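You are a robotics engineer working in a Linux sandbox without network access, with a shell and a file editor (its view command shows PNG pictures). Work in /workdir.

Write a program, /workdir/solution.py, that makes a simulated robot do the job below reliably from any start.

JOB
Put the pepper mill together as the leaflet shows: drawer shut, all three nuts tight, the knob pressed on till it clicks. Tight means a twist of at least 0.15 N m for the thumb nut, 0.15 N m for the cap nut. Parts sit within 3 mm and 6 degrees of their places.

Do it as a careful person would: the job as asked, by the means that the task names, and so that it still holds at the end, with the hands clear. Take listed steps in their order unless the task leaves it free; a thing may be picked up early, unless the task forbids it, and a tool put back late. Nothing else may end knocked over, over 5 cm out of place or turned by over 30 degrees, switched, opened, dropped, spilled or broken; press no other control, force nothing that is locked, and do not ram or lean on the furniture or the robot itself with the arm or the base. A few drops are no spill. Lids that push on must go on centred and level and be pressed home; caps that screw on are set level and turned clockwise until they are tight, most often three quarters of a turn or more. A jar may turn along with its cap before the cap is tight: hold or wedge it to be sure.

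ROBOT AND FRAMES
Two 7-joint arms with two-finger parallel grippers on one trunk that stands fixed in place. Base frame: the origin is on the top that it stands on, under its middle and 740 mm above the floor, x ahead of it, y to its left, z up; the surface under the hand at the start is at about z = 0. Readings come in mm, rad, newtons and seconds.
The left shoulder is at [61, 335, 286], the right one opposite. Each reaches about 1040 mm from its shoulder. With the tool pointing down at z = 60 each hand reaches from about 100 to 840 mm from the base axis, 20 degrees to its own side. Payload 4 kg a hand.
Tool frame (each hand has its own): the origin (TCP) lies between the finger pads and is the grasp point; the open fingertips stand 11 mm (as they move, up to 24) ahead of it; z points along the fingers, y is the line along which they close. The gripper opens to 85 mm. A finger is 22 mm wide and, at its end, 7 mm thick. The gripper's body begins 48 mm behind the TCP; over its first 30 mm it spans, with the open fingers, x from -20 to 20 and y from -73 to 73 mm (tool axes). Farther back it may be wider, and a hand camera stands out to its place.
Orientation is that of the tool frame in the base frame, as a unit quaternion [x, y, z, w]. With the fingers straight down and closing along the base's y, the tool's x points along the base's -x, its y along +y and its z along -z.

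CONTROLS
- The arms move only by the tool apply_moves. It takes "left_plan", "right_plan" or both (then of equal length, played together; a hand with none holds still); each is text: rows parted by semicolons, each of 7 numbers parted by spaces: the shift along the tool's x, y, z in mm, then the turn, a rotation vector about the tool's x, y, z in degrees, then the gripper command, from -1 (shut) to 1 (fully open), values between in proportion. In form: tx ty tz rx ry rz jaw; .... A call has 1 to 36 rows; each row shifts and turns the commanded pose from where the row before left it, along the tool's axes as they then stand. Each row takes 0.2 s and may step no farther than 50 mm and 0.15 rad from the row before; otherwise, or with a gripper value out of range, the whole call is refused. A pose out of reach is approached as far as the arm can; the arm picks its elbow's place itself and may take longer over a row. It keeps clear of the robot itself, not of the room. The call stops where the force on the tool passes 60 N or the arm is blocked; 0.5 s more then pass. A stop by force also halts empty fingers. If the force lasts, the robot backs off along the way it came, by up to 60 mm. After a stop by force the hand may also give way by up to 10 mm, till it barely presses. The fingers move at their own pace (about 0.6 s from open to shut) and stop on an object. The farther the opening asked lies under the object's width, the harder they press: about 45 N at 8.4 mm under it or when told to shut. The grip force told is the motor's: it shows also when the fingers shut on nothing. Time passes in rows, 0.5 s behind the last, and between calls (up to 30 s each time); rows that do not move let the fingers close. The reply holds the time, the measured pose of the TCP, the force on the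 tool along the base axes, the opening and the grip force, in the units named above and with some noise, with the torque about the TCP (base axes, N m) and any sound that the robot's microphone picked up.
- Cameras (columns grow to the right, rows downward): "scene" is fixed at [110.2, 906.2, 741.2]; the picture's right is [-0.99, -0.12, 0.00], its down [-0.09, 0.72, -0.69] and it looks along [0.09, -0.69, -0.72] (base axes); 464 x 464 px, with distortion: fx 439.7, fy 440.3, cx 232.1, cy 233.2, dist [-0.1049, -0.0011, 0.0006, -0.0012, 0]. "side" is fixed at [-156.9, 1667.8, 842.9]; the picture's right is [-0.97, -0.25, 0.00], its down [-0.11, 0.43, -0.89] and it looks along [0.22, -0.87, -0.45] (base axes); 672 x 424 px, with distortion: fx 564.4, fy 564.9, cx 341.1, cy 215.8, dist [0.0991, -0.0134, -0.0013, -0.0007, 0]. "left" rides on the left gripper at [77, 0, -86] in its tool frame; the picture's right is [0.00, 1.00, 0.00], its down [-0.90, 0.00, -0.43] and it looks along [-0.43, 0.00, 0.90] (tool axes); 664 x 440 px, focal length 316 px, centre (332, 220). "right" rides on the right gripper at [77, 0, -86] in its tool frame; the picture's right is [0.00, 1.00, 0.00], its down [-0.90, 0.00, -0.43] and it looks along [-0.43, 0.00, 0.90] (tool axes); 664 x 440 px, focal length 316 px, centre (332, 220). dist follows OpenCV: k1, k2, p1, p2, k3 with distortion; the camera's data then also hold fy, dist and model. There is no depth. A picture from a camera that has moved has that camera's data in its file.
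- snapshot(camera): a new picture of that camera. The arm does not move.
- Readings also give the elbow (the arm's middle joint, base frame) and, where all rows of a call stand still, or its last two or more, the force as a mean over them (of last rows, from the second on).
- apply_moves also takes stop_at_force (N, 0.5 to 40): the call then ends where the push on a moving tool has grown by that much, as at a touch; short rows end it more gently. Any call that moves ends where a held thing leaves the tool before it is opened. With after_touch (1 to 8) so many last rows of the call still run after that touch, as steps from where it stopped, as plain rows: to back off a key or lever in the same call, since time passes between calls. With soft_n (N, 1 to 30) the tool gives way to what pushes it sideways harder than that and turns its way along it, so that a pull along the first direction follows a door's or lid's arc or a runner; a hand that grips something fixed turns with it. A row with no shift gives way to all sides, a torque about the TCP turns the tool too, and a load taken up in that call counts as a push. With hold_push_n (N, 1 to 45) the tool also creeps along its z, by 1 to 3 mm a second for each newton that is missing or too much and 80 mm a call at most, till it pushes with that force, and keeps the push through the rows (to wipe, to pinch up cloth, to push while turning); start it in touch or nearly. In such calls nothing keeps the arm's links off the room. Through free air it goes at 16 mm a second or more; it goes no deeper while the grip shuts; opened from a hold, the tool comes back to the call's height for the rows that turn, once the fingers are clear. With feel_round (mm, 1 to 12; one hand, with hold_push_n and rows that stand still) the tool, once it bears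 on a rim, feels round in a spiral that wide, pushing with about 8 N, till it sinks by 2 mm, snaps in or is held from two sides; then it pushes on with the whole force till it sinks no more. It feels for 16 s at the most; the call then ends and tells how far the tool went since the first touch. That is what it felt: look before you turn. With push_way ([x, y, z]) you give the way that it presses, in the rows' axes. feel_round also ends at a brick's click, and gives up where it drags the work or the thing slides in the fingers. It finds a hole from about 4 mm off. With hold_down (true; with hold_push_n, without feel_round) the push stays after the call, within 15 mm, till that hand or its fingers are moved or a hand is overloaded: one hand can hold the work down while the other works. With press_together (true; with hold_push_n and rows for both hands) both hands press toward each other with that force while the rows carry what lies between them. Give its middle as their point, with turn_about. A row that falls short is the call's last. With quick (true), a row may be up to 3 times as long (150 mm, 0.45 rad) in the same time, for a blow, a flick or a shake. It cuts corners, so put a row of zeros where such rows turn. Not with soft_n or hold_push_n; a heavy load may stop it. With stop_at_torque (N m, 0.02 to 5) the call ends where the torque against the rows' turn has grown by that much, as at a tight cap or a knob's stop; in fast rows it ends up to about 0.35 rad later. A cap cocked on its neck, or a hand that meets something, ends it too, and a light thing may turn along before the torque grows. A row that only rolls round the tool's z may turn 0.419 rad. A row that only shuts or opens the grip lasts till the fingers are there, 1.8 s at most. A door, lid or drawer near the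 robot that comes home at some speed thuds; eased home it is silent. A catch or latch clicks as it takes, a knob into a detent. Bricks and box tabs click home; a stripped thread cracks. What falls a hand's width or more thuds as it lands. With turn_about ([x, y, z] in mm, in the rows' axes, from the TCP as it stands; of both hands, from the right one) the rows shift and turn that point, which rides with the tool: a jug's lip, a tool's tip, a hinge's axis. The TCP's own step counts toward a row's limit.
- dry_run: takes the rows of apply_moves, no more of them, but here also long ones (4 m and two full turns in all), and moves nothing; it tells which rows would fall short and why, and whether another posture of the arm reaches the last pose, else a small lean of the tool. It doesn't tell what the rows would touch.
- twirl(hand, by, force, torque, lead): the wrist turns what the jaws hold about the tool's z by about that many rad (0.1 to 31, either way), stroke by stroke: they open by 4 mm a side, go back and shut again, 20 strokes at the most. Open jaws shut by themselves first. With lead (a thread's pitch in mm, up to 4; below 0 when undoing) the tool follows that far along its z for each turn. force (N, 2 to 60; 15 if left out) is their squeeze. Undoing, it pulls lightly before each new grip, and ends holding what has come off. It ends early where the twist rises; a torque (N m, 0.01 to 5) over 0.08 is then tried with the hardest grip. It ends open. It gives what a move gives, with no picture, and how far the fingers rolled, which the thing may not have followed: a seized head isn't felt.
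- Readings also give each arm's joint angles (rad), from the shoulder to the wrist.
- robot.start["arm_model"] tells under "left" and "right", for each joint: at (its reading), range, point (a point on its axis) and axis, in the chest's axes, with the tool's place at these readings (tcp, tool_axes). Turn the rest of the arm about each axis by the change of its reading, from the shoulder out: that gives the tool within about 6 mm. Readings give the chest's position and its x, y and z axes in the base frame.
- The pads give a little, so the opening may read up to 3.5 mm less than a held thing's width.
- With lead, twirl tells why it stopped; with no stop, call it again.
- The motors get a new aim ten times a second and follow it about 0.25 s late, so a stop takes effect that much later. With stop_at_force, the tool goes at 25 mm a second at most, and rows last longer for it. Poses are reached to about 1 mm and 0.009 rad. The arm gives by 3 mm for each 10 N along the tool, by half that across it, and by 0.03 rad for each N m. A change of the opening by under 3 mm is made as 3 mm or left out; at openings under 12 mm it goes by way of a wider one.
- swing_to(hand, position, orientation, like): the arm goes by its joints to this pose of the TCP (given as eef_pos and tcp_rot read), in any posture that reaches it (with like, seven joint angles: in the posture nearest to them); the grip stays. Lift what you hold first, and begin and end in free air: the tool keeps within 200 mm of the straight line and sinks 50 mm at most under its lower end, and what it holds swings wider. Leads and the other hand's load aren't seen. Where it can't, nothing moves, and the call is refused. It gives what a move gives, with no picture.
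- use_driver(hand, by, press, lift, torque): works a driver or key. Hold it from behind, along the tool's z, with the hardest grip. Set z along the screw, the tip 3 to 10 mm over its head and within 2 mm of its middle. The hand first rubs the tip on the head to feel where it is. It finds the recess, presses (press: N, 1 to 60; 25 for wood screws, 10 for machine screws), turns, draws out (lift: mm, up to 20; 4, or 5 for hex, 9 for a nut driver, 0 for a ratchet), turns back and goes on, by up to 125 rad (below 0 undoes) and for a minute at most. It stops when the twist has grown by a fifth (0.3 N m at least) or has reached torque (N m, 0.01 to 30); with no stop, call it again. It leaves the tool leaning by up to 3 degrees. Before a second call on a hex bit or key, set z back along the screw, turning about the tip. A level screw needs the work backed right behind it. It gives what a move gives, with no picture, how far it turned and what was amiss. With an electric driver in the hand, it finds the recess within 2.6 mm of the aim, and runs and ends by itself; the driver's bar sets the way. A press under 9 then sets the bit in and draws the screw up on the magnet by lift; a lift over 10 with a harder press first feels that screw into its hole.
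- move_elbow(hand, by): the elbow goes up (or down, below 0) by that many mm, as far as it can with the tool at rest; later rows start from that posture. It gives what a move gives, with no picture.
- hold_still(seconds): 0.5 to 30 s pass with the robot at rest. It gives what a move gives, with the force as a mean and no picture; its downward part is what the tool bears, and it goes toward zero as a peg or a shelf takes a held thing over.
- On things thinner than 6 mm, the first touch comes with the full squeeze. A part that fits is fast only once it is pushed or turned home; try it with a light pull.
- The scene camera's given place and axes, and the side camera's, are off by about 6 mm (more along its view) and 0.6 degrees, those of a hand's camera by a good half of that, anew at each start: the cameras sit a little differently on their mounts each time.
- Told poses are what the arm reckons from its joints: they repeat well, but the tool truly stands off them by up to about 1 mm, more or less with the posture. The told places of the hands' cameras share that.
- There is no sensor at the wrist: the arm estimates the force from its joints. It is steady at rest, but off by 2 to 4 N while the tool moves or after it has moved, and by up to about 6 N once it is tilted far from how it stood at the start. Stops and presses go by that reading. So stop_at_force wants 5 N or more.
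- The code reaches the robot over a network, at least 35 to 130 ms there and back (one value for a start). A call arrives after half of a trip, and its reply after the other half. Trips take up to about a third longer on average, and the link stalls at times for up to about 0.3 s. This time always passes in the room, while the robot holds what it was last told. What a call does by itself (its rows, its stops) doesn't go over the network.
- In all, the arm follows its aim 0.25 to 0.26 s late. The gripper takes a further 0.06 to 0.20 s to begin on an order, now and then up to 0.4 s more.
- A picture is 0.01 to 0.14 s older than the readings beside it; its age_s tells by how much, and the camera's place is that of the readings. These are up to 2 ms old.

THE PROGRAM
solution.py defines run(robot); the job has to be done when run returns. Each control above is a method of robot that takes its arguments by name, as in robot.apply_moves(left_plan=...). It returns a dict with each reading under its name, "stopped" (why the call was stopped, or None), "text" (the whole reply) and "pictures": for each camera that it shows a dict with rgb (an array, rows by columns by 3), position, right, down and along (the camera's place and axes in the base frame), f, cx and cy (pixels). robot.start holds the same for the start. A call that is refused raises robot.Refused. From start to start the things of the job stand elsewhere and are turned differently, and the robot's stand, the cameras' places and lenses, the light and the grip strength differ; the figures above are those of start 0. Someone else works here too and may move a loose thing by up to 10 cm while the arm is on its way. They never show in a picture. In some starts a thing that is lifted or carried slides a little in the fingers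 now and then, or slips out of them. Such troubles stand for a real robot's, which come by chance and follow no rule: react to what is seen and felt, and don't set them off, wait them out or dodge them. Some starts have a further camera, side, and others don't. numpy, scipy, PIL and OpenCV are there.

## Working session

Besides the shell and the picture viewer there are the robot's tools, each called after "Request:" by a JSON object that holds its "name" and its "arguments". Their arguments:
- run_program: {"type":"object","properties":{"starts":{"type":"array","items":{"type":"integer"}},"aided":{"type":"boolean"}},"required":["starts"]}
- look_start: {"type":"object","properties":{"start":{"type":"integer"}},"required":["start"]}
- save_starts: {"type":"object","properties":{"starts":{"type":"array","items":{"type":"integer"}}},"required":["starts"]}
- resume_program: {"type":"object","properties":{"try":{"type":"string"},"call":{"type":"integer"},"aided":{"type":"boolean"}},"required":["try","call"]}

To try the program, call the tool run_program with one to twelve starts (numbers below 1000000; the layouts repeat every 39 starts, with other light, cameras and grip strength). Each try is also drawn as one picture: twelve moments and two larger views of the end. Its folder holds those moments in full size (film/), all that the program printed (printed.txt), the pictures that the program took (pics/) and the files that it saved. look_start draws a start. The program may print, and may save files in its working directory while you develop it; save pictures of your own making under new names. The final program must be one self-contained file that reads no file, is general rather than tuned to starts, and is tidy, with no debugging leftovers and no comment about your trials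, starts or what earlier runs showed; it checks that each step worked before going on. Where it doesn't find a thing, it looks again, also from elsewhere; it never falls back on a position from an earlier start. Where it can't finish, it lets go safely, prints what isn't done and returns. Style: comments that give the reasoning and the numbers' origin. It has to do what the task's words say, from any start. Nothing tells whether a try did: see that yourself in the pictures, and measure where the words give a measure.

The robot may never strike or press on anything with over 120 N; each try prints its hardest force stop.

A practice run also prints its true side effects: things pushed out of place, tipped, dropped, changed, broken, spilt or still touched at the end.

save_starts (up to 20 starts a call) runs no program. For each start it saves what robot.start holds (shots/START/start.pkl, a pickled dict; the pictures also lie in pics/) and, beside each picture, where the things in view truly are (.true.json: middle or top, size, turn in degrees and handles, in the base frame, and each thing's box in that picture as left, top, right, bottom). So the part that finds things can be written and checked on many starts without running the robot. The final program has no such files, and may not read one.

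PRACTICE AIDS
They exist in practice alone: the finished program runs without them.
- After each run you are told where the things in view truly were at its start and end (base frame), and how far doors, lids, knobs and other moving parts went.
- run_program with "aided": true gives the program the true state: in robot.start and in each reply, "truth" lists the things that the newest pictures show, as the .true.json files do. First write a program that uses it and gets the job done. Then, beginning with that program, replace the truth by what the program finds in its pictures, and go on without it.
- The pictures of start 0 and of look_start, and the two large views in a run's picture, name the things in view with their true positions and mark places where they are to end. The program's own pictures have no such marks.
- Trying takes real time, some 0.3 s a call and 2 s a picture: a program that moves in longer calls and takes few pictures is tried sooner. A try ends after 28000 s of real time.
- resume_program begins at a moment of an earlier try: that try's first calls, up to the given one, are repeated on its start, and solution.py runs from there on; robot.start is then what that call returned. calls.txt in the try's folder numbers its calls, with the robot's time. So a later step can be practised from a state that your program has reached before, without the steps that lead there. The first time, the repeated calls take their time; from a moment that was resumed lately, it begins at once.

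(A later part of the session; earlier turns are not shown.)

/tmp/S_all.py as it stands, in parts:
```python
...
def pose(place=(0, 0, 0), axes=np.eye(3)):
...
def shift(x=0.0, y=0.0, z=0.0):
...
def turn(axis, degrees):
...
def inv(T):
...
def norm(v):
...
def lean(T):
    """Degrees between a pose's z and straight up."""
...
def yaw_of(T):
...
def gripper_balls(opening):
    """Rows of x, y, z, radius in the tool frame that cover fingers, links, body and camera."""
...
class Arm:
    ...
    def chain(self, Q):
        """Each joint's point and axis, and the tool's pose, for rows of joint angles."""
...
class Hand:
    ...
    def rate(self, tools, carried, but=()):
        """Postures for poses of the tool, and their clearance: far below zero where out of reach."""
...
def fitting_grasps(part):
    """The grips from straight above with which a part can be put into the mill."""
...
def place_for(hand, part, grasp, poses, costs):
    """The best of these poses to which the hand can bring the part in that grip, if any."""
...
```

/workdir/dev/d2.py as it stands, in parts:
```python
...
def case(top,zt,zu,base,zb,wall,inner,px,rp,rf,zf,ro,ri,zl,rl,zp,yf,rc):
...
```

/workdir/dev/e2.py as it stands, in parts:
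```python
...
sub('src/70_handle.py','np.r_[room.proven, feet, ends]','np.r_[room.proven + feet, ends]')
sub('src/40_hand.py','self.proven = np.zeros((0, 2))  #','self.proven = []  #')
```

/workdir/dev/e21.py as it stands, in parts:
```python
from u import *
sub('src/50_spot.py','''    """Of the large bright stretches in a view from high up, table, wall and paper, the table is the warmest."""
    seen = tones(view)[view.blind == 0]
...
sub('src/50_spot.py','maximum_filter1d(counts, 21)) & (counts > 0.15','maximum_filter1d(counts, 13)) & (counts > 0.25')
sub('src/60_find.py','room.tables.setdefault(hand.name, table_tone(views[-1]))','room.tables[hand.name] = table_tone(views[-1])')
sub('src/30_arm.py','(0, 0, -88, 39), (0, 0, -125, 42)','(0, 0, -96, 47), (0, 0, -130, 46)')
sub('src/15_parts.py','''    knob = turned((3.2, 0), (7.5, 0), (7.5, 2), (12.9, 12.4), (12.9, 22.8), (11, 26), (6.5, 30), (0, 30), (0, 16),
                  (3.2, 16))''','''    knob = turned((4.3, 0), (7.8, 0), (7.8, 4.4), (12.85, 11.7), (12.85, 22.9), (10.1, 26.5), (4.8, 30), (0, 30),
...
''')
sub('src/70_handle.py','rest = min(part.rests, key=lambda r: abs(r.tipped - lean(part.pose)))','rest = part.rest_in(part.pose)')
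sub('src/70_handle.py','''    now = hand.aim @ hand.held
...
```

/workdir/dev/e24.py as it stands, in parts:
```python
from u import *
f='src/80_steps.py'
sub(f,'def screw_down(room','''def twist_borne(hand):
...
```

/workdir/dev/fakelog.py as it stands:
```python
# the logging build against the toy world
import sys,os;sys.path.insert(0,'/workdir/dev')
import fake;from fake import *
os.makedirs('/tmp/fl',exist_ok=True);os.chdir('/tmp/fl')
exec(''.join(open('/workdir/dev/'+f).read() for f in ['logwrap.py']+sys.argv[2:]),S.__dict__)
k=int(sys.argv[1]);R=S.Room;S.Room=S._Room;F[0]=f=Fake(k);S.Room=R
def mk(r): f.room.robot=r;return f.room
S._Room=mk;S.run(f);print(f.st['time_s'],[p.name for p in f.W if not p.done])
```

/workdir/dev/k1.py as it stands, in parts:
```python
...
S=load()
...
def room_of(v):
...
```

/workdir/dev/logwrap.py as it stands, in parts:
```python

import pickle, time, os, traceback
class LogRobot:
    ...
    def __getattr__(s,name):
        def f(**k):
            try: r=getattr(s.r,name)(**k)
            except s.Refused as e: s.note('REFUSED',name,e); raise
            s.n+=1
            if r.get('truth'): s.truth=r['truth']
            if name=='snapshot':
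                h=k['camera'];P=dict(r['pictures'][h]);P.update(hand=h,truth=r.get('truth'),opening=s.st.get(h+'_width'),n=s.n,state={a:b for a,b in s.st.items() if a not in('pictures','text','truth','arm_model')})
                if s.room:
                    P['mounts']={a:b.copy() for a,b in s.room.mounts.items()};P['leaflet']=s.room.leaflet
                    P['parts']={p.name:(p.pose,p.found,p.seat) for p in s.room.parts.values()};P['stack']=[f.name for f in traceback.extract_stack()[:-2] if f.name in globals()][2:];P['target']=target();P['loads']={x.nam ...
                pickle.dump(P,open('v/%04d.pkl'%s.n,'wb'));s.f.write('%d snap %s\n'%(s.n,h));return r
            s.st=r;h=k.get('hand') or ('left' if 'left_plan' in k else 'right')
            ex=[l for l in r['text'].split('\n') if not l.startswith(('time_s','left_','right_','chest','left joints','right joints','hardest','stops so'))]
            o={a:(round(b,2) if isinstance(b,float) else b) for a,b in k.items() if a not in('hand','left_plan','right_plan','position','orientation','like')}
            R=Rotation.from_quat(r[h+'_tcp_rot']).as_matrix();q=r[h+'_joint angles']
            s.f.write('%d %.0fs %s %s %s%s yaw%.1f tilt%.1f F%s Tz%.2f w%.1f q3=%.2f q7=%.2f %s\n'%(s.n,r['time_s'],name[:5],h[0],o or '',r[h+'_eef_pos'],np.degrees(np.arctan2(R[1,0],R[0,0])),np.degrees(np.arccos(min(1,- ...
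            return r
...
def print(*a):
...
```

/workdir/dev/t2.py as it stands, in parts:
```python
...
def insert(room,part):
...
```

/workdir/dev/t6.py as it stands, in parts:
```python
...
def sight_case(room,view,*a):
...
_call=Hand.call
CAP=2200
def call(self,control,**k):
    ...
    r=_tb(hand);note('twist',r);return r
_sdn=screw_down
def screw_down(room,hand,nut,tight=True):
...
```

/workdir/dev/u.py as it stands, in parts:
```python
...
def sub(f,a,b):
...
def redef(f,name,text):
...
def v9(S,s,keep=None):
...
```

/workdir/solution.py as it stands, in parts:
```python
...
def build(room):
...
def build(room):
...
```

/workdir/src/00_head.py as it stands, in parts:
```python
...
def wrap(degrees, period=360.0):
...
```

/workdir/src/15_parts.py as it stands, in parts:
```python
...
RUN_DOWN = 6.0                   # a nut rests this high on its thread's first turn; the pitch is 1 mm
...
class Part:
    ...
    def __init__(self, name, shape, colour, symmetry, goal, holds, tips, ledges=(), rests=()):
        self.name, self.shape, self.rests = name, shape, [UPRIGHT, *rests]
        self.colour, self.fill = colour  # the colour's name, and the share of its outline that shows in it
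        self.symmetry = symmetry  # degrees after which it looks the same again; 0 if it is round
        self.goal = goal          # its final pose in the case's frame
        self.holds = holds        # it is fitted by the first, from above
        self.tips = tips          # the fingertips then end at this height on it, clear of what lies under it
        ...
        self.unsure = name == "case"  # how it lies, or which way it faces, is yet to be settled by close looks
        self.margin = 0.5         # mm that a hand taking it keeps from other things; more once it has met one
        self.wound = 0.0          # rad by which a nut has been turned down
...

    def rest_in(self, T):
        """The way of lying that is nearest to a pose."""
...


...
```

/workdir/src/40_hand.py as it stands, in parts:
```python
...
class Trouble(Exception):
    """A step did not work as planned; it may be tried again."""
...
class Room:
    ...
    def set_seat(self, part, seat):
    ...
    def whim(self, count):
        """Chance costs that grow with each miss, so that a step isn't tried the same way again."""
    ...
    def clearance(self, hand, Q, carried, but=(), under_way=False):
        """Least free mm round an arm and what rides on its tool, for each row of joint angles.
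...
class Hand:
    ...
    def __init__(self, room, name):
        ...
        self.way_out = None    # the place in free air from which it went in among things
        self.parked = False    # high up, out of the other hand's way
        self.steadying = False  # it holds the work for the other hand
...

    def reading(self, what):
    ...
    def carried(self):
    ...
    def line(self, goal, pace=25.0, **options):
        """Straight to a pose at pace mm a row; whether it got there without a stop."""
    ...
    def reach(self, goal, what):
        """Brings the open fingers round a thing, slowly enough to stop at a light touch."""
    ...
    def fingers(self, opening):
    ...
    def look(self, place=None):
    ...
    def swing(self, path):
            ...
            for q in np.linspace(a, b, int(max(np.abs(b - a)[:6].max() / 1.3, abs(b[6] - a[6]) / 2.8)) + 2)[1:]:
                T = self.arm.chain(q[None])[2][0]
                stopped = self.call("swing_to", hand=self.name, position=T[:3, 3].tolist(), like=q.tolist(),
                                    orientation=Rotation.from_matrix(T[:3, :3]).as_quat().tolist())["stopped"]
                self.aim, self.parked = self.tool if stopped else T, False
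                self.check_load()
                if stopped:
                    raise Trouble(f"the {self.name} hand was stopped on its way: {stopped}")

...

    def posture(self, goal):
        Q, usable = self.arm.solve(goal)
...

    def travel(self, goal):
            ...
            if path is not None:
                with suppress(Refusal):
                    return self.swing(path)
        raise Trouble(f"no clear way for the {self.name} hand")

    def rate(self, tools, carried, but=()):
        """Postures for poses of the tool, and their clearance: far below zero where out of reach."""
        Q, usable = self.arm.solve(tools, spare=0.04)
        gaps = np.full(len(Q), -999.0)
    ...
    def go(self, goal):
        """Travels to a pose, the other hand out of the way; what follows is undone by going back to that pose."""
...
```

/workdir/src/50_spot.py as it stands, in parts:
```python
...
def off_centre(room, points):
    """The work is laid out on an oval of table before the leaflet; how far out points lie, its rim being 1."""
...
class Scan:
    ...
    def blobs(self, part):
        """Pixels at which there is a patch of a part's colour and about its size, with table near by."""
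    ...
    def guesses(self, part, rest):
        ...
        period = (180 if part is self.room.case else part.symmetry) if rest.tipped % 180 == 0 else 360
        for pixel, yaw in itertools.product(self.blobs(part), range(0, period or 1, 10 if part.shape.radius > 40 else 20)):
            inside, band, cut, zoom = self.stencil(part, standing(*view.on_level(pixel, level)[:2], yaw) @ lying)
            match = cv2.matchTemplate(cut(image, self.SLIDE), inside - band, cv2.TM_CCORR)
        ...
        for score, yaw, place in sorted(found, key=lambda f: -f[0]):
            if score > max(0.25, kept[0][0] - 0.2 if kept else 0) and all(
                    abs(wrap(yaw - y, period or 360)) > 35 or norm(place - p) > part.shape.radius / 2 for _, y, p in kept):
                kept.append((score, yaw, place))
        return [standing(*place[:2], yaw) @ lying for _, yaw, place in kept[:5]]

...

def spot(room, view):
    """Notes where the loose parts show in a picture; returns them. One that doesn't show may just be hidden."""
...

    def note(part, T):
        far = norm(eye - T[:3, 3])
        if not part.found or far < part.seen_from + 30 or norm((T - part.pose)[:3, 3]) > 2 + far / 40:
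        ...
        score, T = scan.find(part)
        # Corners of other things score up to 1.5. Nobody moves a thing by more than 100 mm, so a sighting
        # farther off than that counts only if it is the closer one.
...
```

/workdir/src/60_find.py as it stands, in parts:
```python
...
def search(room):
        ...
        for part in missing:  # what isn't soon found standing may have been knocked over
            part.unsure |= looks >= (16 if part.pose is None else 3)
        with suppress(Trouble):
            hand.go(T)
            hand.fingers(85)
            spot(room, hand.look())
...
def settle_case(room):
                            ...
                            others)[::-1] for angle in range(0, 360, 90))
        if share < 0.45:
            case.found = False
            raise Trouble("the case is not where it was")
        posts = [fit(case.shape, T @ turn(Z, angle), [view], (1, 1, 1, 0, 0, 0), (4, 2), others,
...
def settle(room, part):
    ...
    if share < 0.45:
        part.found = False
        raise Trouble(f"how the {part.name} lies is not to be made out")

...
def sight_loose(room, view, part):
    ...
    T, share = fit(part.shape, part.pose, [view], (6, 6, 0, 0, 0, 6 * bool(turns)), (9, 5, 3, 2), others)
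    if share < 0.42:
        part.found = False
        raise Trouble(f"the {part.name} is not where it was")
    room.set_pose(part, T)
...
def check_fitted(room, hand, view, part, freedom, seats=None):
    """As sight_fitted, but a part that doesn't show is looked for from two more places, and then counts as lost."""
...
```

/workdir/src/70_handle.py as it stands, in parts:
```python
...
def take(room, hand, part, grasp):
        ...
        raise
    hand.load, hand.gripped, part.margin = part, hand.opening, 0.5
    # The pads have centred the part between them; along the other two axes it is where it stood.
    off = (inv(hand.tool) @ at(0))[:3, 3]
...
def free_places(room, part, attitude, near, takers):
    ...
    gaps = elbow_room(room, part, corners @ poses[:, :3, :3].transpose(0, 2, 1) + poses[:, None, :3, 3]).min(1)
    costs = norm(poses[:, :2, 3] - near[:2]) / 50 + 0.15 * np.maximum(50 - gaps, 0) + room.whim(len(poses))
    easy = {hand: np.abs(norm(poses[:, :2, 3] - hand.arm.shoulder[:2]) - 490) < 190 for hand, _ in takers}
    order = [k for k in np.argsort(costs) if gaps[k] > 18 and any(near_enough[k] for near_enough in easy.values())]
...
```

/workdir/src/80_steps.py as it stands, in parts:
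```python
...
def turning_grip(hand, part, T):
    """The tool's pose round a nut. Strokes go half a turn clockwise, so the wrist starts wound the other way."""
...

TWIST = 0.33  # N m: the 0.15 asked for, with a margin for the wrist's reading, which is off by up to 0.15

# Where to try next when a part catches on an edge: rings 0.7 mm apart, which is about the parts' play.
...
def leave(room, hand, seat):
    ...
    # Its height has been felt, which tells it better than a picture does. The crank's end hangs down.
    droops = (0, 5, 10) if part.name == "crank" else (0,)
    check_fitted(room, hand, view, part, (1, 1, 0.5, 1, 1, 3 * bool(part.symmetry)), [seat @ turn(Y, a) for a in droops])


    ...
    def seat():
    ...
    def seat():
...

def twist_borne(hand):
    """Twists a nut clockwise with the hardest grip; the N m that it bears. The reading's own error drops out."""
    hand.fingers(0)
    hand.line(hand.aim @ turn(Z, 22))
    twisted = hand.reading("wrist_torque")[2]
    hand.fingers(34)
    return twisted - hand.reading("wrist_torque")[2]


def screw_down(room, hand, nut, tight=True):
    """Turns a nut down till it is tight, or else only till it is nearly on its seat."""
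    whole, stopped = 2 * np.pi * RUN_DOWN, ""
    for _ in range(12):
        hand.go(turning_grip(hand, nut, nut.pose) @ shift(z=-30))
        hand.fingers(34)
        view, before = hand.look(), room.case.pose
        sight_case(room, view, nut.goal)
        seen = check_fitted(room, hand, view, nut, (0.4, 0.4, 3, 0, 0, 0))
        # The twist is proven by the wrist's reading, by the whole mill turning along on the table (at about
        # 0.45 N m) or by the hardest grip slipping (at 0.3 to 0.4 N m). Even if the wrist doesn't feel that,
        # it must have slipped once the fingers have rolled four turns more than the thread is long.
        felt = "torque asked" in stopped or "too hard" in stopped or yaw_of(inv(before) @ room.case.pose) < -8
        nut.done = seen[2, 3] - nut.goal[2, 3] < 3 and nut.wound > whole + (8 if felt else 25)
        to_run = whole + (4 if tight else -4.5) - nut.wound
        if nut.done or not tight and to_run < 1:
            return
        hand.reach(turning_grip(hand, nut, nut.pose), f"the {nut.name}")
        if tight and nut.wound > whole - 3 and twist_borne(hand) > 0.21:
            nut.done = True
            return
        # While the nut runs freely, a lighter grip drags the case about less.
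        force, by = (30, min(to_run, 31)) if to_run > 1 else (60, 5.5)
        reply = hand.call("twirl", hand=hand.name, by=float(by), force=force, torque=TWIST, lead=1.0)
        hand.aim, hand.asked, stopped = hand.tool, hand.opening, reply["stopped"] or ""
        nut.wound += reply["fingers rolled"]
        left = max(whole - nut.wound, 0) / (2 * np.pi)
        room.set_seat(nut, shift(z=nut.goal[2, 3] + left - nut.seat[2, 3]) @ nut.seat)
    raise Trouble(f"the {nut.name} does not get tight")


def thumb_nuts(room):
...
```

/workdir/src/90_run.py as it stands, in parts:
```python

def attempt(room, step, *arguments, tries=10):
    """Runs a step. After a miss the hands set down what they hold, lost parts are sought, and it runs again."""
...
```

```bash
cd /workdir/dev && cat k1.py && sed -n 1,69p u.py | grep -n "def " ; grep -c 'BAD spot' ../runs/01[2345]*/log.txt | grep -v ':0'; grep 'BAD spot' ../runs/01[345]*/log.txt | grep -v start66 | cut -c1-140 | head -30
```

```text
import sys,glob,os; sys.path.insert(0,'/workdir/dev')
from u import *
S=load()
class R: pass
def room_of(v):
    r=R();r.start=dict(start(0),**v.P['state']);room=S.Room(r);room.leaflet=v.P['leaflet'];room.mounts=v.mounts
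    for n,(T,f,s) in v.P['parts'].items(): p=room.parts[n];p.pose,p.found,p.seat=T,f,s
    for h in room.hands:
        if h.name in v.P['loads']: n,H=v.P['loads'][h.name];h.load,h.held=room.parts[n],H
    run=getattr(v,'s',None)
    if isinstance(run,str):
        if run not in TT:
            TT[run]={}
            for w in v9(S,run,lambda P:'first_look' in P['stack']):
                TT[run].setdefault(w.hand,S.table_tone(w))
                if len(TT[run])==2: break
        room.tables=TT[run]
    return room
TT={}
def allv(pat,keep):
    for d in sorted(glob.glob('/workdir/runs/%s_start*'%pat)): yield from v9(S,os.path.basename(d),keep)
if __name__=='__main__':
  ims=[];seen=set()
  for v in allv('011',lambda P:P['stack'][-1]=='sight_work' and P['target']=='knob'):
    k=v.s[9:]
    if k not in ('28','34','35','26','33','22') or (k,1) in seen: continue
    seen.add((k,int((k,0) in seen)))
    room=room_of(v);c=room.parts['crank']
    im=overlay(S,v,[(c.shape,c.pose)],size=330,pad=12);cv2.putText(im,f'{k}:{v.n}',(2,14),0,.5,(255,255,0),1);ims.append(im)
  mont(ims,'/workdir/pics/k.png',6,label=False)
def dots(v,p,T,label,size=300,others=()):
    o=S.Outline(p.shape,T,v,others);miss,w,_,_=o.match(T,2)
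    px=v.pixels(S.carry(T,o.points));lo=np.maximum(px.min(0)-12,0).astype(int);hi=(px.max(0)+12).astype(int);z=size/(hi-lo).max()
    im=cv2.resize(v.rgb[lo[1]:hi[1],lo[0]:hi[0]],None,fx=z,fy=z,interpolation=cv2.INTER_CUBIC);im=(255*(im/255.)**.7).astype(np.uint8)
    for q,m,ww in zip(px,miss,w): cv2.circle(im,tuple((((q-lo+.5)*z-.5)*16).astype(int)),22,(0,255,0) if ww>.7 and abs(m)<1 else (255,0,0) if ww<=.7 else (0,0,255),-1,cv2.LINE_AA,4)
    cv2.putText(im,label,(2,14),0,.45,(255,255,0),1);return im
6:def start(s): return pickle.load(open(f'/workdir/shots/{s}/start.pkl','rb'))
7:def proj(P,X):
12:def ray(P,u,v):
19:def tri(obs):
24:def load(pat='[0-9]*'):
28:def overlay(S,v,items,z=3,pad=20,size=None,draw=True):
37:def views(S,run,nums=None,mounts=None):
44:def six(T):
48:def tname(p): return NM.get(p.name,p.name.rstrip(' 12'))
49:def tpose(S,t,p): return S.standing(*t['centre'][:2],t['yaw'],t['foot_top_z'][0])@S.shift(*-p.shape.middle[:2])
50:def sub(f,a,b):
52:def redef(f,name,text):
54:    f='/workdir/'+f;s=open(f).read();m=re.search(r'^def '+name+r'\(.*?(?=^\S|\Z)',s[0:],re.S|re.M);i=m.start()
56:def v9(S,s,keep=None):
63:def shotviews(S,k):
68:def true_leaflet(S,k):
../runs/013_start47/log.txt:2
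../runs/014_start41/log.txt:1
../runs/014_start46/log.txt:1
../runs/015_start66/log.txt:10
../runs/013_start47/log.txt:   # BAD spot cap nut [424.7, 392.1, -0.5] 0 0
../runs/013_start47/log.txt:   # BAD spot crank [-3.3, 1.6, -0.0] 0 180
../runs/014_start41/log.txt:   # BAD spot cap nut [91.7, 648.0, -0.5] 0 0
../runs/014_start46/log.txt:   # BAD spot drawer [16.4, 1.0, -0.2] 0 -179
```

```bash
cd /workdir/dev && python3 - <<'E'
from u import *
sub('src/15_parts.py','''        self.margin = 0.5 ''','''        self.absences = []        # places at which a close look hasn't shown it
        self.margin = 0.5 ''')
sub('src/15_parts.py','''    def rest_in(self, T):''','''    def note_absent(self):
        self.found = False
        self.absences.append(self.pose[:3, 3])

    def rest_in(self, T):''')
sub('src/60_find.py','''    if share < 0.45:
        part.found = False
        raise Trouble(f"how''','''    if share < 0.45:
        part.note_absent()
        raise Trouble(f"how''')
sub('src/60_find.py','''    if share < 0.42:
        part.found = False
''','''    if share < 0.42:
        part.note_absent()
''')
sub('src/60_find.py','''            part.unsure |= looks >= (16 if part.pose is None else 3)
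''','''            part.unsure |= looks >= (16 if part.pose is None else 3)
            if looks == 24:  # as it is nowhere else, the close looks may have been wrong
                part.absences, unseen = [], np.ones(len(grid))
''')
sub('src/70_handle.py','''            part.found = False
            raise Trouble(f"the fingers did''','''            part.note_absent()
            raise Trouble(f"the fingers did''')
sub('src/70_handle.py','''    hand.load, hand.gripped, part.margin = part, hand.opening, 0.5
''','''    hand.load, hand.gripped, part.margin, part.absences = part, hand.opening, 0.5, []
''')
sub('src/50_spot.py','''def spot(room, view):''','''def believable(room, part, T, score, far):
    """Whether a sighting from that far away is the part, or just something like it."""
    moved = np.inf if part.pose is None else norm((T - part.pose)[:3, 3])
    # Corners of other things score up to 1.5, things on the floor beyond the table's edge a little more.
    outside = max(off_centre(room, T[:3, 3]) - 1, 0) if moved > 120 else 0
    absences = sum(norm(T[:3, 3] - place) < 60 for place in part.absences)
    # Nobody moves a thing by more than 100 mm, so a sighting farther off counts only if it is the closer one.
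    return (score > 1.52 + 0.8 * outside + 0.25 * max(absences - 1, 0)
            and (not part.found or moved < 120 or far < part.seen_from))


def spot(room, view):''')
s=open('/workdir/src/50_spot.py').read()
i=s.index("        # Corners of other things score up to 1.5. Nobody");j=s.index("            note(part, T)\n        elif")
s=s[:i]+"        if score > 1 and believable(room, part, T, score, norm(eye - T[:3, 3])):\n"+s[j:]
open('/workdir/src/50_spot.py','w').write(s)

# retreat on refusal
sub('src/40_hand.py','''        self.parked = False    # high''','''        self.trail = []        # the postures from which its swings have started
        self.parked = False    # high''')
sub('src/40_hand.py','''                T = self.arm.chain(q[None])[2][0]
                stopped =''','''                T, start = self.arm.chain(q[None])[2][0], self.joints
                stopped =''')
sub('src/40_hand.py','''                self.aim, self.parked = self.tool if stopped else T, False
''','''                self.aim, self.parked = self.tool if stopped else T, False
                self.trail.append(start)
''')
sub('src/40_hand.py','''    def posture(self, goal):''','''    def retreat(self):
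        """Goes back by one swing if that way is still clear, as the robot has allowed it before."""
        if self.trail:
            *earlier, last = self.trail
            gaps = self.room.clearance(self, np.linspace(self.joints, last, 50), self.carried(), under_way=True)
            if gaps.min() > min(gaps[0] - 1, 10):
                with suppress(Refusal):
                    self.swing([self.joints, last])
                    self.trail = earlier

    def posture(self, goal):''')
sub('src/40_hand.py','''                with suppress(Refusal):
                    return self.swing(path)
''','''                try:
                    return self.swing(path)
                except Refusal:
                    if more:
                        self.retreat()
''')
sub('src/70_handle.py','''    costs = norm(poses[:, :2, 3] - near[:2]) / 50 + 0.15 * np.maximum(50 - gaps, 0) + room.whim(len(poses))
''','''    roomy = 50 if lean(attitude) < 20 else 150  # to turn it up, the hand must come in aslant
    costs = norm(poses[:, :2, 3] - near[:2]) / 50 + 0.15 * np.maximum(roomy - gaps, 0) + room.whim(len(poses))
''')
sub('src/90_run.py','tries=10','tries=14')
redef('src/80_steps.py','twist_borne','''def twist_borne(hand):
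    """Twists a nut clockwise with the hardest grip; the N m that it bears at rest, once the pads have crept."""
    hand.fingers(0)
    hand.line(hand.aim @ turn(Z, 22))
    twisted = hand.reading("wrist_torque")[2]
    hand.fingers(34)  # the arm stays at rest, so the reading's own error drops out
    return twisted - hand.reading("wrist_torque")[2]


''')
redef('src/80_steps.py','screw_down','''def screw_down(room, hand, nut, tight=True):
    """Turns a nut down till it is tight, or else only till it is nearly on its seat."""
    whole, stopped, hard_turns = 2 * np.pi * RUN_DOWN, "", 0
    for _ in range(12):
        hand.go(turning_grip(hand, nut, nut.pose) @ shift(z=-30))
        hand.fingers(34)
        view, before = hand.look(), room.case.pose
        sight_case(room, view, nut.goal)
        seated = check_fitted(room, hand, view, nut, (0.4, 0.4, 3, 0, 0, 0))[2, 3] - nut.goal[2, 3] < 3
        felt = "torque asked" in stopped or "too hard" in stopped or yaw_of(inv(before) @ room.case.pose) < -8
        to_run = whole + (4 if tight else -4.5) - nut.wound
        if to_run < 1 and not tight:
            return
        hand.reach(turning_grip(hand, nut, nut.pose), f"the {nut.name}")
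        # The twist is proven by the wrist's reading, by the whole mill turning along on the table (at about
        # 0.45 N m), or by the hardest grip slipping round the seated nut (at 0.3 to 0.4 N m) for some turns.
        if seated and hard_turns and (felt or hard_turns > 2 or twist_borne(hand) > TIGHT):
            nut.done = True
            return
        # While the nut runs freely, a lighter grip drags the case about less.
        running = to_run > (7 if felt else 1) and not hard_turns
        force, by = (30, min(to_run, 31)) if running else (60, 5.5)
        reply = hand.call("twirl", hand=hand.name, by=float(by), force=force, torque=TWIST, lead=1.0)
        hand.aim, hand.asked, stopped = hand.tool, hand.opening, reply["stopped"] or ""
        nut.wound, hard_turns = nut.wound + reply["fingers rolled"], hard_turns + (not running)
        left = max(whole - nut.wound, 0) / (2 * np.pi)
        room.set_seat(nut, shift(z=nut.goal[2, 3] + left - nut.seat[2, 3]) @ nut.seat)
    raise Trouble(f"the {nut.name} does not get tight")


''')
sub('src/80_steps.py','''TWIST = 0.33  # N m: the 0.15 asked for, with a margin for the wrist's reading, which is off by up to 0.15
''','''TIGHT = 0.15          # N m, as the job asks
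TWIST = TIGHT + 0.18  # with a margin for the wrist's reading, which is off by up to 0.15 while the arm moves
''')
s=open('t6.py').read();s=s[:s.index('_sdn=screw_down')];open('t6.py','w').write(s)
s=open('logwrap.py').read();s=s.replace("s.note('REFUSED',name,e)","s.note('REFUSED',name,np.array(k.get('position',0)).round(),e)").replace("import pickle, time","import warnings;warnings.filterwarnings('ignore','Gimbal')\nimport pickle, time");open('logwrap.py','w').write(s)
E
cat > /tmp/q.py <<'E'
import sys;sys.path.insert(0,'/workdir/dev')
from k1 import *
for v in v9(S,'015_start66',lambda P:P['n'] in(8,117,132,151,174,185)):
    room=room_of(v);b=S.believable
    S.believable=lambda room,p,T,sc,far:(print(v.n,p.name,T[:3,3].round(),round(sc,2),round(far),round(S.off_centre(room,T[:3,3]),2),b(room,p,T,sc,far)),b(room,p,T,sc,far))[1]
    S.spot(room,v);S.believable=b
E
python3 /tmp/q.py; grep -n -B3 -A3 'def screw_down' ../src/80_steps.py | head
```

```text
310-    return twisted - hand.reading("wrist_torque")[2]
311-
312-
313:def screw_down(room, hand, nut, tight=True):
314-    """Turns a nut down till it is tight, or else only till it is nearly on its seat."""
315-    whole, stopped, hard_turns = 2 * np.pi * RUN_DOWN, "", 0
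316-    for _ in range(12):Traceback (most recent call last):
  File "/tmp/q.py", line 6, in <module>
    S.spot(room,v);S.believable=b
    ~~~~~~^^^^^^^^
  File "/tmp/S_all.py", line 1199, in spot
    scan, eye, shown = Scan(room, view), view.camera[:3, 3], []
                       ~~~~^^^^^^^^^^^^
  File "/tmp/S_all.py", line 1100, in __init__
    hidden = (gaps.min(-1) < 1) | (norm(ends - eye) > 700) | (off_centre(room, ends) > 1.45)
                                                              ~~~~~~~~~~^^^^^^^^^^^^
  File "/tmp/S_all.py", line 1068, in off_centre
    return norm((carry(inv(room.leaflet), points)[..., :2] + (200, 0)) / (330, 560))
                       ~~~^^^^^^^^^^^^^^
  File "/tmp/S_all.py", line 45, in inv
    return pose(-T[:3, :3].T @ T[:3, 3], T[:3, :3].T)
                 ~^^^^^^^^
TypeError: 'NoneType' object is not subscriptable
```

```bash
cd /workdir/dev && python3 - <<'E'
from u import *
sub('src/80_steps.py','hard_turns > 2','hard_turns > 3')
sub('src/80_steps.py','''        # 0.45 N m), or by the hardest grip slipping round the seated nut (at 0.3 to 0.4 N m) for some turns.
''','''        # 0.45 N m), or by the hardest grip slipping (at 0.3 to 0.4 N m). That it must have done after four
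        # hard calls, as they make more turns than the 3 mm of thread that the picture leaves in doubt.
''')
E
sed -i 's/room=room_of(v);b=/room=room_of(v);room.leaflet=pickle.load(open("\/workdir\/runs\/015_start66\/v\/0117.pkl","rb"))["leaflet"];b=/' /tmp/q.py; python3 /tmp/q.py
```

```text
8 case [258. 107.  -0.] 1.69 591 0.24 True
8 drawer [422. 273.  -0.] 1.16 678 0.25 False
8 shaft [276. -25.  -0.] 1.86 567 0.57 True
8 bridge [350. 199.  -0.] 1.78 630 0.14 True
8 crank [110. 151.  -0.] 1.79 624 0.43 True
8 hopper [ 12. 166.  -0.] 1.65 660 0.68 True
8 knob [ 192. -121.   -0.] 1.95 572 0.75 True
8 cap nut [230. -81.  -0.] 1.85 566 0.68 True
8 spacer [268. 259.  -0.] 1.38 651 0.17 False
8 thumb nut 1 [318. 291.  -0.] 1.9 670 0.17 True
117 ring burr [613. 803.   0.] 1.46 523 1.27 False
132 ring burr [618. 783.  20.] 1.61 497 1.23 True
132 thumb nut 2 [380. 383.  -0.] 1.8 482 0.35 True
151 ring burr [613. 803.   0.] 1.46 523 1.27 False
174 shaft [615. 805.  -0.] 1.08 525 1.27 False
174 ring burr [604. 800.  20.] 1.63 504 1.26 True
185 case [651. 686.   0.] 1.12 385 1.06 False
185 ring burr [694. 785.  20.] 1.54 413 1.26 True
```

```bash
cd /workdir && for s in 79 68 53; do echo == $s; awk '/===== stack bridge/{p=1} /===== fit_cap/{p=0} p' runs/015_start$s/log.txt | grep -E '=====|# case|fitted bridge|load bridge' | sed -E 's/.*# case.*\] (\[[^]]*\])$/\1/' | tr '\n' ' ' | cut -c1-1500; echo; done; awk '/===== stack bridge/{p=1} /===== thumb/{p=0} p' runs/015_start79/log.txt | tail -22 | cut -c1-170
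```

```text
== 79
   # ===== stack bridge    # load bridge True 0.98 0.98 [-0.07, 0.19, -0.17] [-0.01, -0.2, 0.03] before [0.3, -0.5, 0.2] 0 after [0.3, -0.6, 0.4] [0.31, -0.06]    # load bridge True 0.96 0.97 [0.06, -0.01, -0.08] [-0.0, -0.01, 0.01] before [-0.1, -1.4, -0.2] 0 after [-0.1, -1.4, -0.2] [0.31, -0.06] [0.31, -0.06]    # fitted bridge 0.96 [-0.83, 0.26, -0.01, -0.02, -0.12, -0.07] true off [-0.0, 0.8, 0.0] 0    # ===== thumb_nuts [0.15, -0.7] [0.04, -0.49] [0.19, -0.47] [0.17, -0.04] [0.32, 0.19] [0.43, 0.4] [0.49, 0.23] [0.62, -0.03] [0.65, -0.04] [0.84, -0.26] [0.74, -0.28] [0.97, -0.28] [0.98, -0.29] [0.94, -0.38] [0.89, -0.37] [1.01, -0.41] [0.94, -0.33] [0.72, 0.21] [0.69, 0.26] [0.64, 0.41] [0.66, 0.44] [0.74, 0.39] [0.56, 0.42]    # ===== stack spacer [0.54, 0.21] [0.54, 0.21] [0.48, 0.1]    # ===== fit_crank [0.5, -0.13] [0.54, -0.05] [0.54, -0.05] [0.54, -0.05] 

== 68
   # ===== stack bridge    # load bridge True 1.0 1.0 [-0.51, 0.05, 0.03] [-0.01, 0.04, 0.1] before [0.9, -0.3, 0.2] 0 after [0.4, -0.4, 0.2]    # load bridge True 0.96 0.94 [0.07, 0.01, -0.06] [-0.05, 0.11, 0.11] before [0.6, -0.7, 0.4] 0 after [0.6, -0.8, 0.5] [0.34, -0.11]    # load bridge True 0.98 0.97 [0.03, -0.0, -0.03] [-0.02, 0.01, 0.02] before [-0.1, -1.2, 0.5] 0 after [-0.1, -1.2, 0.5] [0.34, -0.11] [0.14, -0.1]    # fitted bridge 0.93 [-1.01, 0.22, 0.34, 0.18, -0.34, -0.02] true off [-0.7, 1.8, -0.0] 0    # ===== thumb_nuts [0.03, -0.06] [-0.07, 0.07] [-0.14, 0.04] [-0.14, 0.04] [-0.14, 0.04] [-0.14, 0.04] [0.12, 0.03] [0.23, 0.06] [0.35, 0.05] [0.39, 0.04] [0.4, -0.09] [0.64, -0.23] [0.79, -0.34] [0.8, -0.22] [0.82, -0.23] [0.84, -0.2] [0.9, -0.18] [0.9, -0.18] [0.9, -0.18] [0.9, -0.18] [0.9, -0.18] [0.9, -0.18] [0.9, -0.18]    # ===== stack spacer [0.89, -0.16] [0.89,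 0.01] [0.68, 0.02]    # ===== fit_crank [0.51, 0.16] [0.51, 0.16] [0.51, 0.16] [0.51, 0.16] 

== 53
   # ===== stack bridge    # load bridge True 0.96 0.95 [0.44, -0.04, -0.28] [0.01, -0.45, 0.04] before [0.4, 0.4, 0.2] 0 after [0.1, -0.1, 0.5] [0.34, -0.42]    # load bridge True 0.96 0.97 [0.03, -0.0, -0.11] [0.04, 0.0, 0.0] before [0.4, 0.5, 0.1] 0 after [0.4, 0.5, 0.2] [0.34, -0.42] [0.19, -0.45]    # fitted bridge 0.94 [-1.14, 0.32, 0.11, -0.08, -0.26, -0.17] true off [-1.2, -1.3, 0.0] 0    # ===== thumb_nuts [0.01, -0.47] [-0.2, -0.36] [-0.24, -0.35] [-0.24, -0.35] [-0.24, -0.35] [-0.24, -0.35] [0.01, -0.6] [0.13, -0.69] [0.37, -0.56] [0.03, -0.4] [-0.07, -0.24] [-0.1, -0.11] [-0.16, 0.01] [-0.23, 0.03] [-0.2, -0.11] [-0.2, -0.11] [-0.2, -0.11] [-0.2, -0.11] [-0.2, -0.11] [-0.2, -0.11]    # ===== stack spacer [-0.21, -0.19] [-0.21, -0.19] [-0.08, -0.18]    # ===== fit_crank [0.08, -0.25] [0.08, -0.25] [0.08, -0.25] [0.08, -0.25] 

241 389s apply l [438.6, 343.8, 65.8] yaw-7.0 tilt0.3 F[0.6, 0.9, -0.9] Tz-0.07 w22.0 q3=0.02 q7=0.17 
242 391s swing l [438.3, 344.3, 220.3] yaw-7.0 tilt0.3 F[-0.1, 1.8, -1.6] Tz0.04 w22.0 q3=0.02 q7=0.17 
243 395s swing l [330.5, -90.8, 192.6] yaw-9.4 tilt0.0 F[0.6, 1.8, -1.4] Tz0.11 w22.0 q3=-0.04 q7=-0.85 
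244 396s apply l [330.6, -90.5, 192.8] yaw-9.4 tilt0.0 F[0.8, 1.7, -1.4] Tz0.11 w22.0 q3=-0.04 q7=-0.85 
245 snap left
   # load bridge True 0.98 0.98 [-0.07, 0.19, -0.17] [-0.01, -0.2, 0.03] before [0.3, -0.5, 0.2] 0 after [0.3, -0.6, 0.4]
   # case [0.97, 0.0] moved [0.11, -0.05, 0.08] [0.2, -0.5, -0.5] [0.31, -0.06]
246 397s apply l [330.2, -90.3, 180.7] yaw-9.4 tilt0.0 F[0.3, 0.8, -1.6] Tz0.00 w22.0 q3=-0.04 q7=-0.85 
247 397s apply l [330.2, -90.3, 180.2] yaw-9.4 tilt0.0 F[0.5, 0.6, -1.7] Tz0.00 w22.0 q3=-0.04 q7=-0.85 
248 snap left
   # load bridge True 0.96 0.97 [0.06, -0.01, -0.08] [-0.0, -0.01, 0.01] before [-0.1, -1.4, -0.2] 0 after [-0.1, -1.4, -0.2]
   # case [0.96, 0.0] moved [-0.06, 0.36, 0.0] [0.2, -0.9, -0.5] [0.31, -0.06]
249 398s apply l [330.4, -90.4, 177.2] yaw-9.4 tilt0.0 F[-0.7, 0.5, -0.5] Tz0.06 w22.0 q3=-0.04 q7=-0.85 
250 406s apply l {'stop_at_force': 6}[330.5, -90.6, 134.1] yaw-9.4 tilt0.0 F[-0.6, 1.4, -0.5] Tz0.10 w22.0 q3=-0.00 q7=-0.83 
251 409s apply l {'stop_at_force': 6}[330.7, -90.4, 125.7] yaw-9.4 tilt0.1 F[-0.1, 0.0, -0.7] Tz0.11 w22.0 q3=-0.00 q7=-0.83 !! stopped in row 10 (left hand): the force o
252 410s apply l [331.3, -91.2, 126.3] yaw-9.5 tilt0.1 F[-3.8, 0.3, -1.4] Tz0.02 w22.0 q3=-0.01 q7=-0.83 
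253 411s apply l [332.3, -90.9, 126.8] yaw-9.4 tilt0.2 F[-2.7, 0.2, 0.6] Tz0.00 w31.5 q3=-0.01 q7=-0.83 
254 412s apply l [330.6, -91.2, 192.8] yaw-9.5 tilt0.2 F[-0.3, 0.1, 0.6] Tz0.10 w31.5 q3=-0.01 q7=-0.83 
255 413s apply l [330.7, -91.2, 192.3] yaw-9.4 tilt0.1 F[-0.4, 0.1, 0.9] Tz0.11 w31.5 q3=-0.01 q7=-0.83 
256 snap left
   # case [0.95, 0.6] moved [0.01, 0.0, -0.02] [0.2, -0.9, -0.5] [0.31, -0.06]
   # fitted bridge 0.96 [-0.83, 0.26, -0.01, -0.02, -0.12, -0.07] true off [-0.0, 0.8, 0.0] 0
```

```bash
cd /workdir/dev && cat > /tmp/q.py <<'E'
import sys;sys.path.insert(0,'/workdir/dev')
from k1 import *
v=next(iter(v9(S,'015_start66',lambda P:P['n']==117)));room=room_of(v);h=room.hands[0]
print(h.rate([],S.gripper_balls(85)))
p=room.parts['knob'];g=S.fitting_grasps(p)[0]
print(S.place_for(h,p,g,np.zeros((0,4,4)),np.zeros(0)))
E
python3 /tmp/q.py 2>&1 | tail -5; cd ..; awk 'length>120{print FILENAME": "FNR": "length}' src/*.py; python3 -m pyflakes --version; cat src/*.py > /tmp/all.py; python3 - <<'E'
import ast,re,collections
s=open('/tmp/all.py').read();t=ast.parse(s)
names=set()
for n in ast.walk(t):
    if isinstance(n,(ast.FunctionDef,ast.ClassDef)): names.add(n.name)
    elif isinstance(n,ast.Name): names.add(n.id)
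    elif isinstance(n,ast.Attribute) and isinstance(n.ctx,ast.Store): names.add(n.attr)
    elif isinstance(n,ast.arg): names.add(n.arg)
loads=collections.Counter([n.id for n in ast.walk(t) if isinstance(n,ast.Name) and isinstance(n.ctx,ast.Load)]+[n.attr for n in ast.walk(t) if isinstance(n,ast.Attribute) and isinstance(n.ctx,ast.Load)])
print([n for n in names if not loads[n]])
for f in ast.walk(t):
    if isinstance(f,ast.FunctionDef):
        st={n.id for n in ast.walk(f) if isinstance(n,ast.Name) and isinstance(n.ctx,ast.Store)}|{a.arg for a in f.args.args}
        ld={n.id for n in ast.walk(f) if isinstance(n,ast.Name) and isinstance(n.ctx,ast.Load)}
        if st-ld-{'_'}: print(f.name,st-ld-{'_'})
E
```

```text
(array([], shape=(0, 7), dtype=float64), array([], dtype=float64))
None
src/50_spot.py: 153: 123
src/50_spot.py: 162: 123
src/80_steps.py: 272: 121
['_', '__init__']
find_leaflet {'score'}
supposing {'self'}
python3.13: No module named pyflakes
```

```bash
cd /workdir/dev && python3 - <<'E'
from u import *
sub('src/50_spot.py','''        for pixel, yaw in itertools.product(self.blobs(part), range(0, period or 1, 10 if part.shape.radius > 40 else 20)):
''','''        yaws = range(0, period or 1, 10 if part.shape.radius > 40 else 20)
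        for pixel, yaw in itertools.product(self.blobs(part), yaws):
''')
sub('src/50_spot.py','''            if score > max(0.25, kept[0][0] - 0.2 if kept else 0) and all(
                    abs(wrap(yaw - y, period or 360)) > 35 or norm(place - p) > part.shape.radius / 2 for _, y, p in kept):
''','''            known = any(abs(wrap(yaw - y, period or 360)) <= 35 and norm(place - p) <= part.shape.radius / 2
                        for _, y, p in kept)
            if score > max(0.25, kept[0][0] - 0.2 if kept else 0) and not known:
''')
sub('src/80_steps.py','''    droops = (0, 5, 10) if part.name == "crank" else (0,)
    check_fitted(room, hand, view, part, (1, 1, 0.5, 1, 1, 3 * bool(part.symmetry)), [seat @ turn(Y, a) for a in droops])
''','''    seats = [seat @ turn(Y, droop) for droop in ((0, 5, 10) if part.name == "crank" else (0,))]
    check_fitted(room, hand, view, part, (1, 1, 0.5, 1, 1, 3 * bool(part.symmetry)), seats)
''')
s=open('/workdir/src/00_head.py').read()
open('/workdir/src/00_head.py','w').write('''"""Puts the pepper mill together in the leaflet's order, seeing with the two hands' cameras.

The parts are found by colour and outline, then measured by fitting their edges in close pictures.
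Each is lowered on the mill by touch and looked at again once it is let go. A step that misses is
tried afresh from where things then stand. The steps begin at build(), near the end of the file.
"""

'''+s)
E
cd ..; python3 dev/fakelog.py 27 t6.py; (python3 dev/fake.py 5 9 31 & python3 dev/fake.py 10 17 38; wait) | cut -c1-250; cat src/*.py dev/logwrap.py dev/t6.py > solution.py; sed -i 's/^CAP=2200/CAP=2600/' solution.py dev/t6.py
```

```text
1312.9144211420244 ['case']
10 err 1.6 t1381 calls 488 snaps 110 cpu 18 wall (15, 367) caseL drawL drawL ringL30 ringL shafL30 shafL hoppL bridR thumR thumL spacR shafL shafL shafL cranL cap L cranL knobL
5 err 1.6 t1412 calls 509 snaps 114 cpu 27 wall (14, 166) hoppL drawR drawL ringR shafR hoppL bridL30 bridR thumL thumR spacR15 spacR shafL shafL shafL cranR cap L knobR30 knobL
17 err 1.6 t1412 calls 516 snaps 117 cpu 28 wall (24, 421) hoppL drawL15 drawL ringL30 ringL shafL hoppL bridR bridR thumR thumL spacL shafR cranR cap L15 cap L cranL knobL15 knobL
9 err 1.6 t1304 calls 451 snaps 104 cpu 19 wall (22, 105) bridL drawL drawL ringR shafR hoppR bridL thumL thumL spacL shafR shafR cranL cap R15 cap R knobR
38 err 1.6 t1266 calls 427 snaps 95 cpu 14 wall (16, 124) drawL ringL shafR hoppR bridR thumR thumL spacR shafL shafL shafL cranL cap L cranL knobL15 knobL
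31 err 1.6 t1487 calls 552 snaps 121 cpu 49 wall (27, 419) drawR caseL drawR drawL ringR15 ringL shafL hoppL bridL thumL thumL spacR shafL shafL cranR30 cranL cap R15 cap L cranL knobL knobL
```

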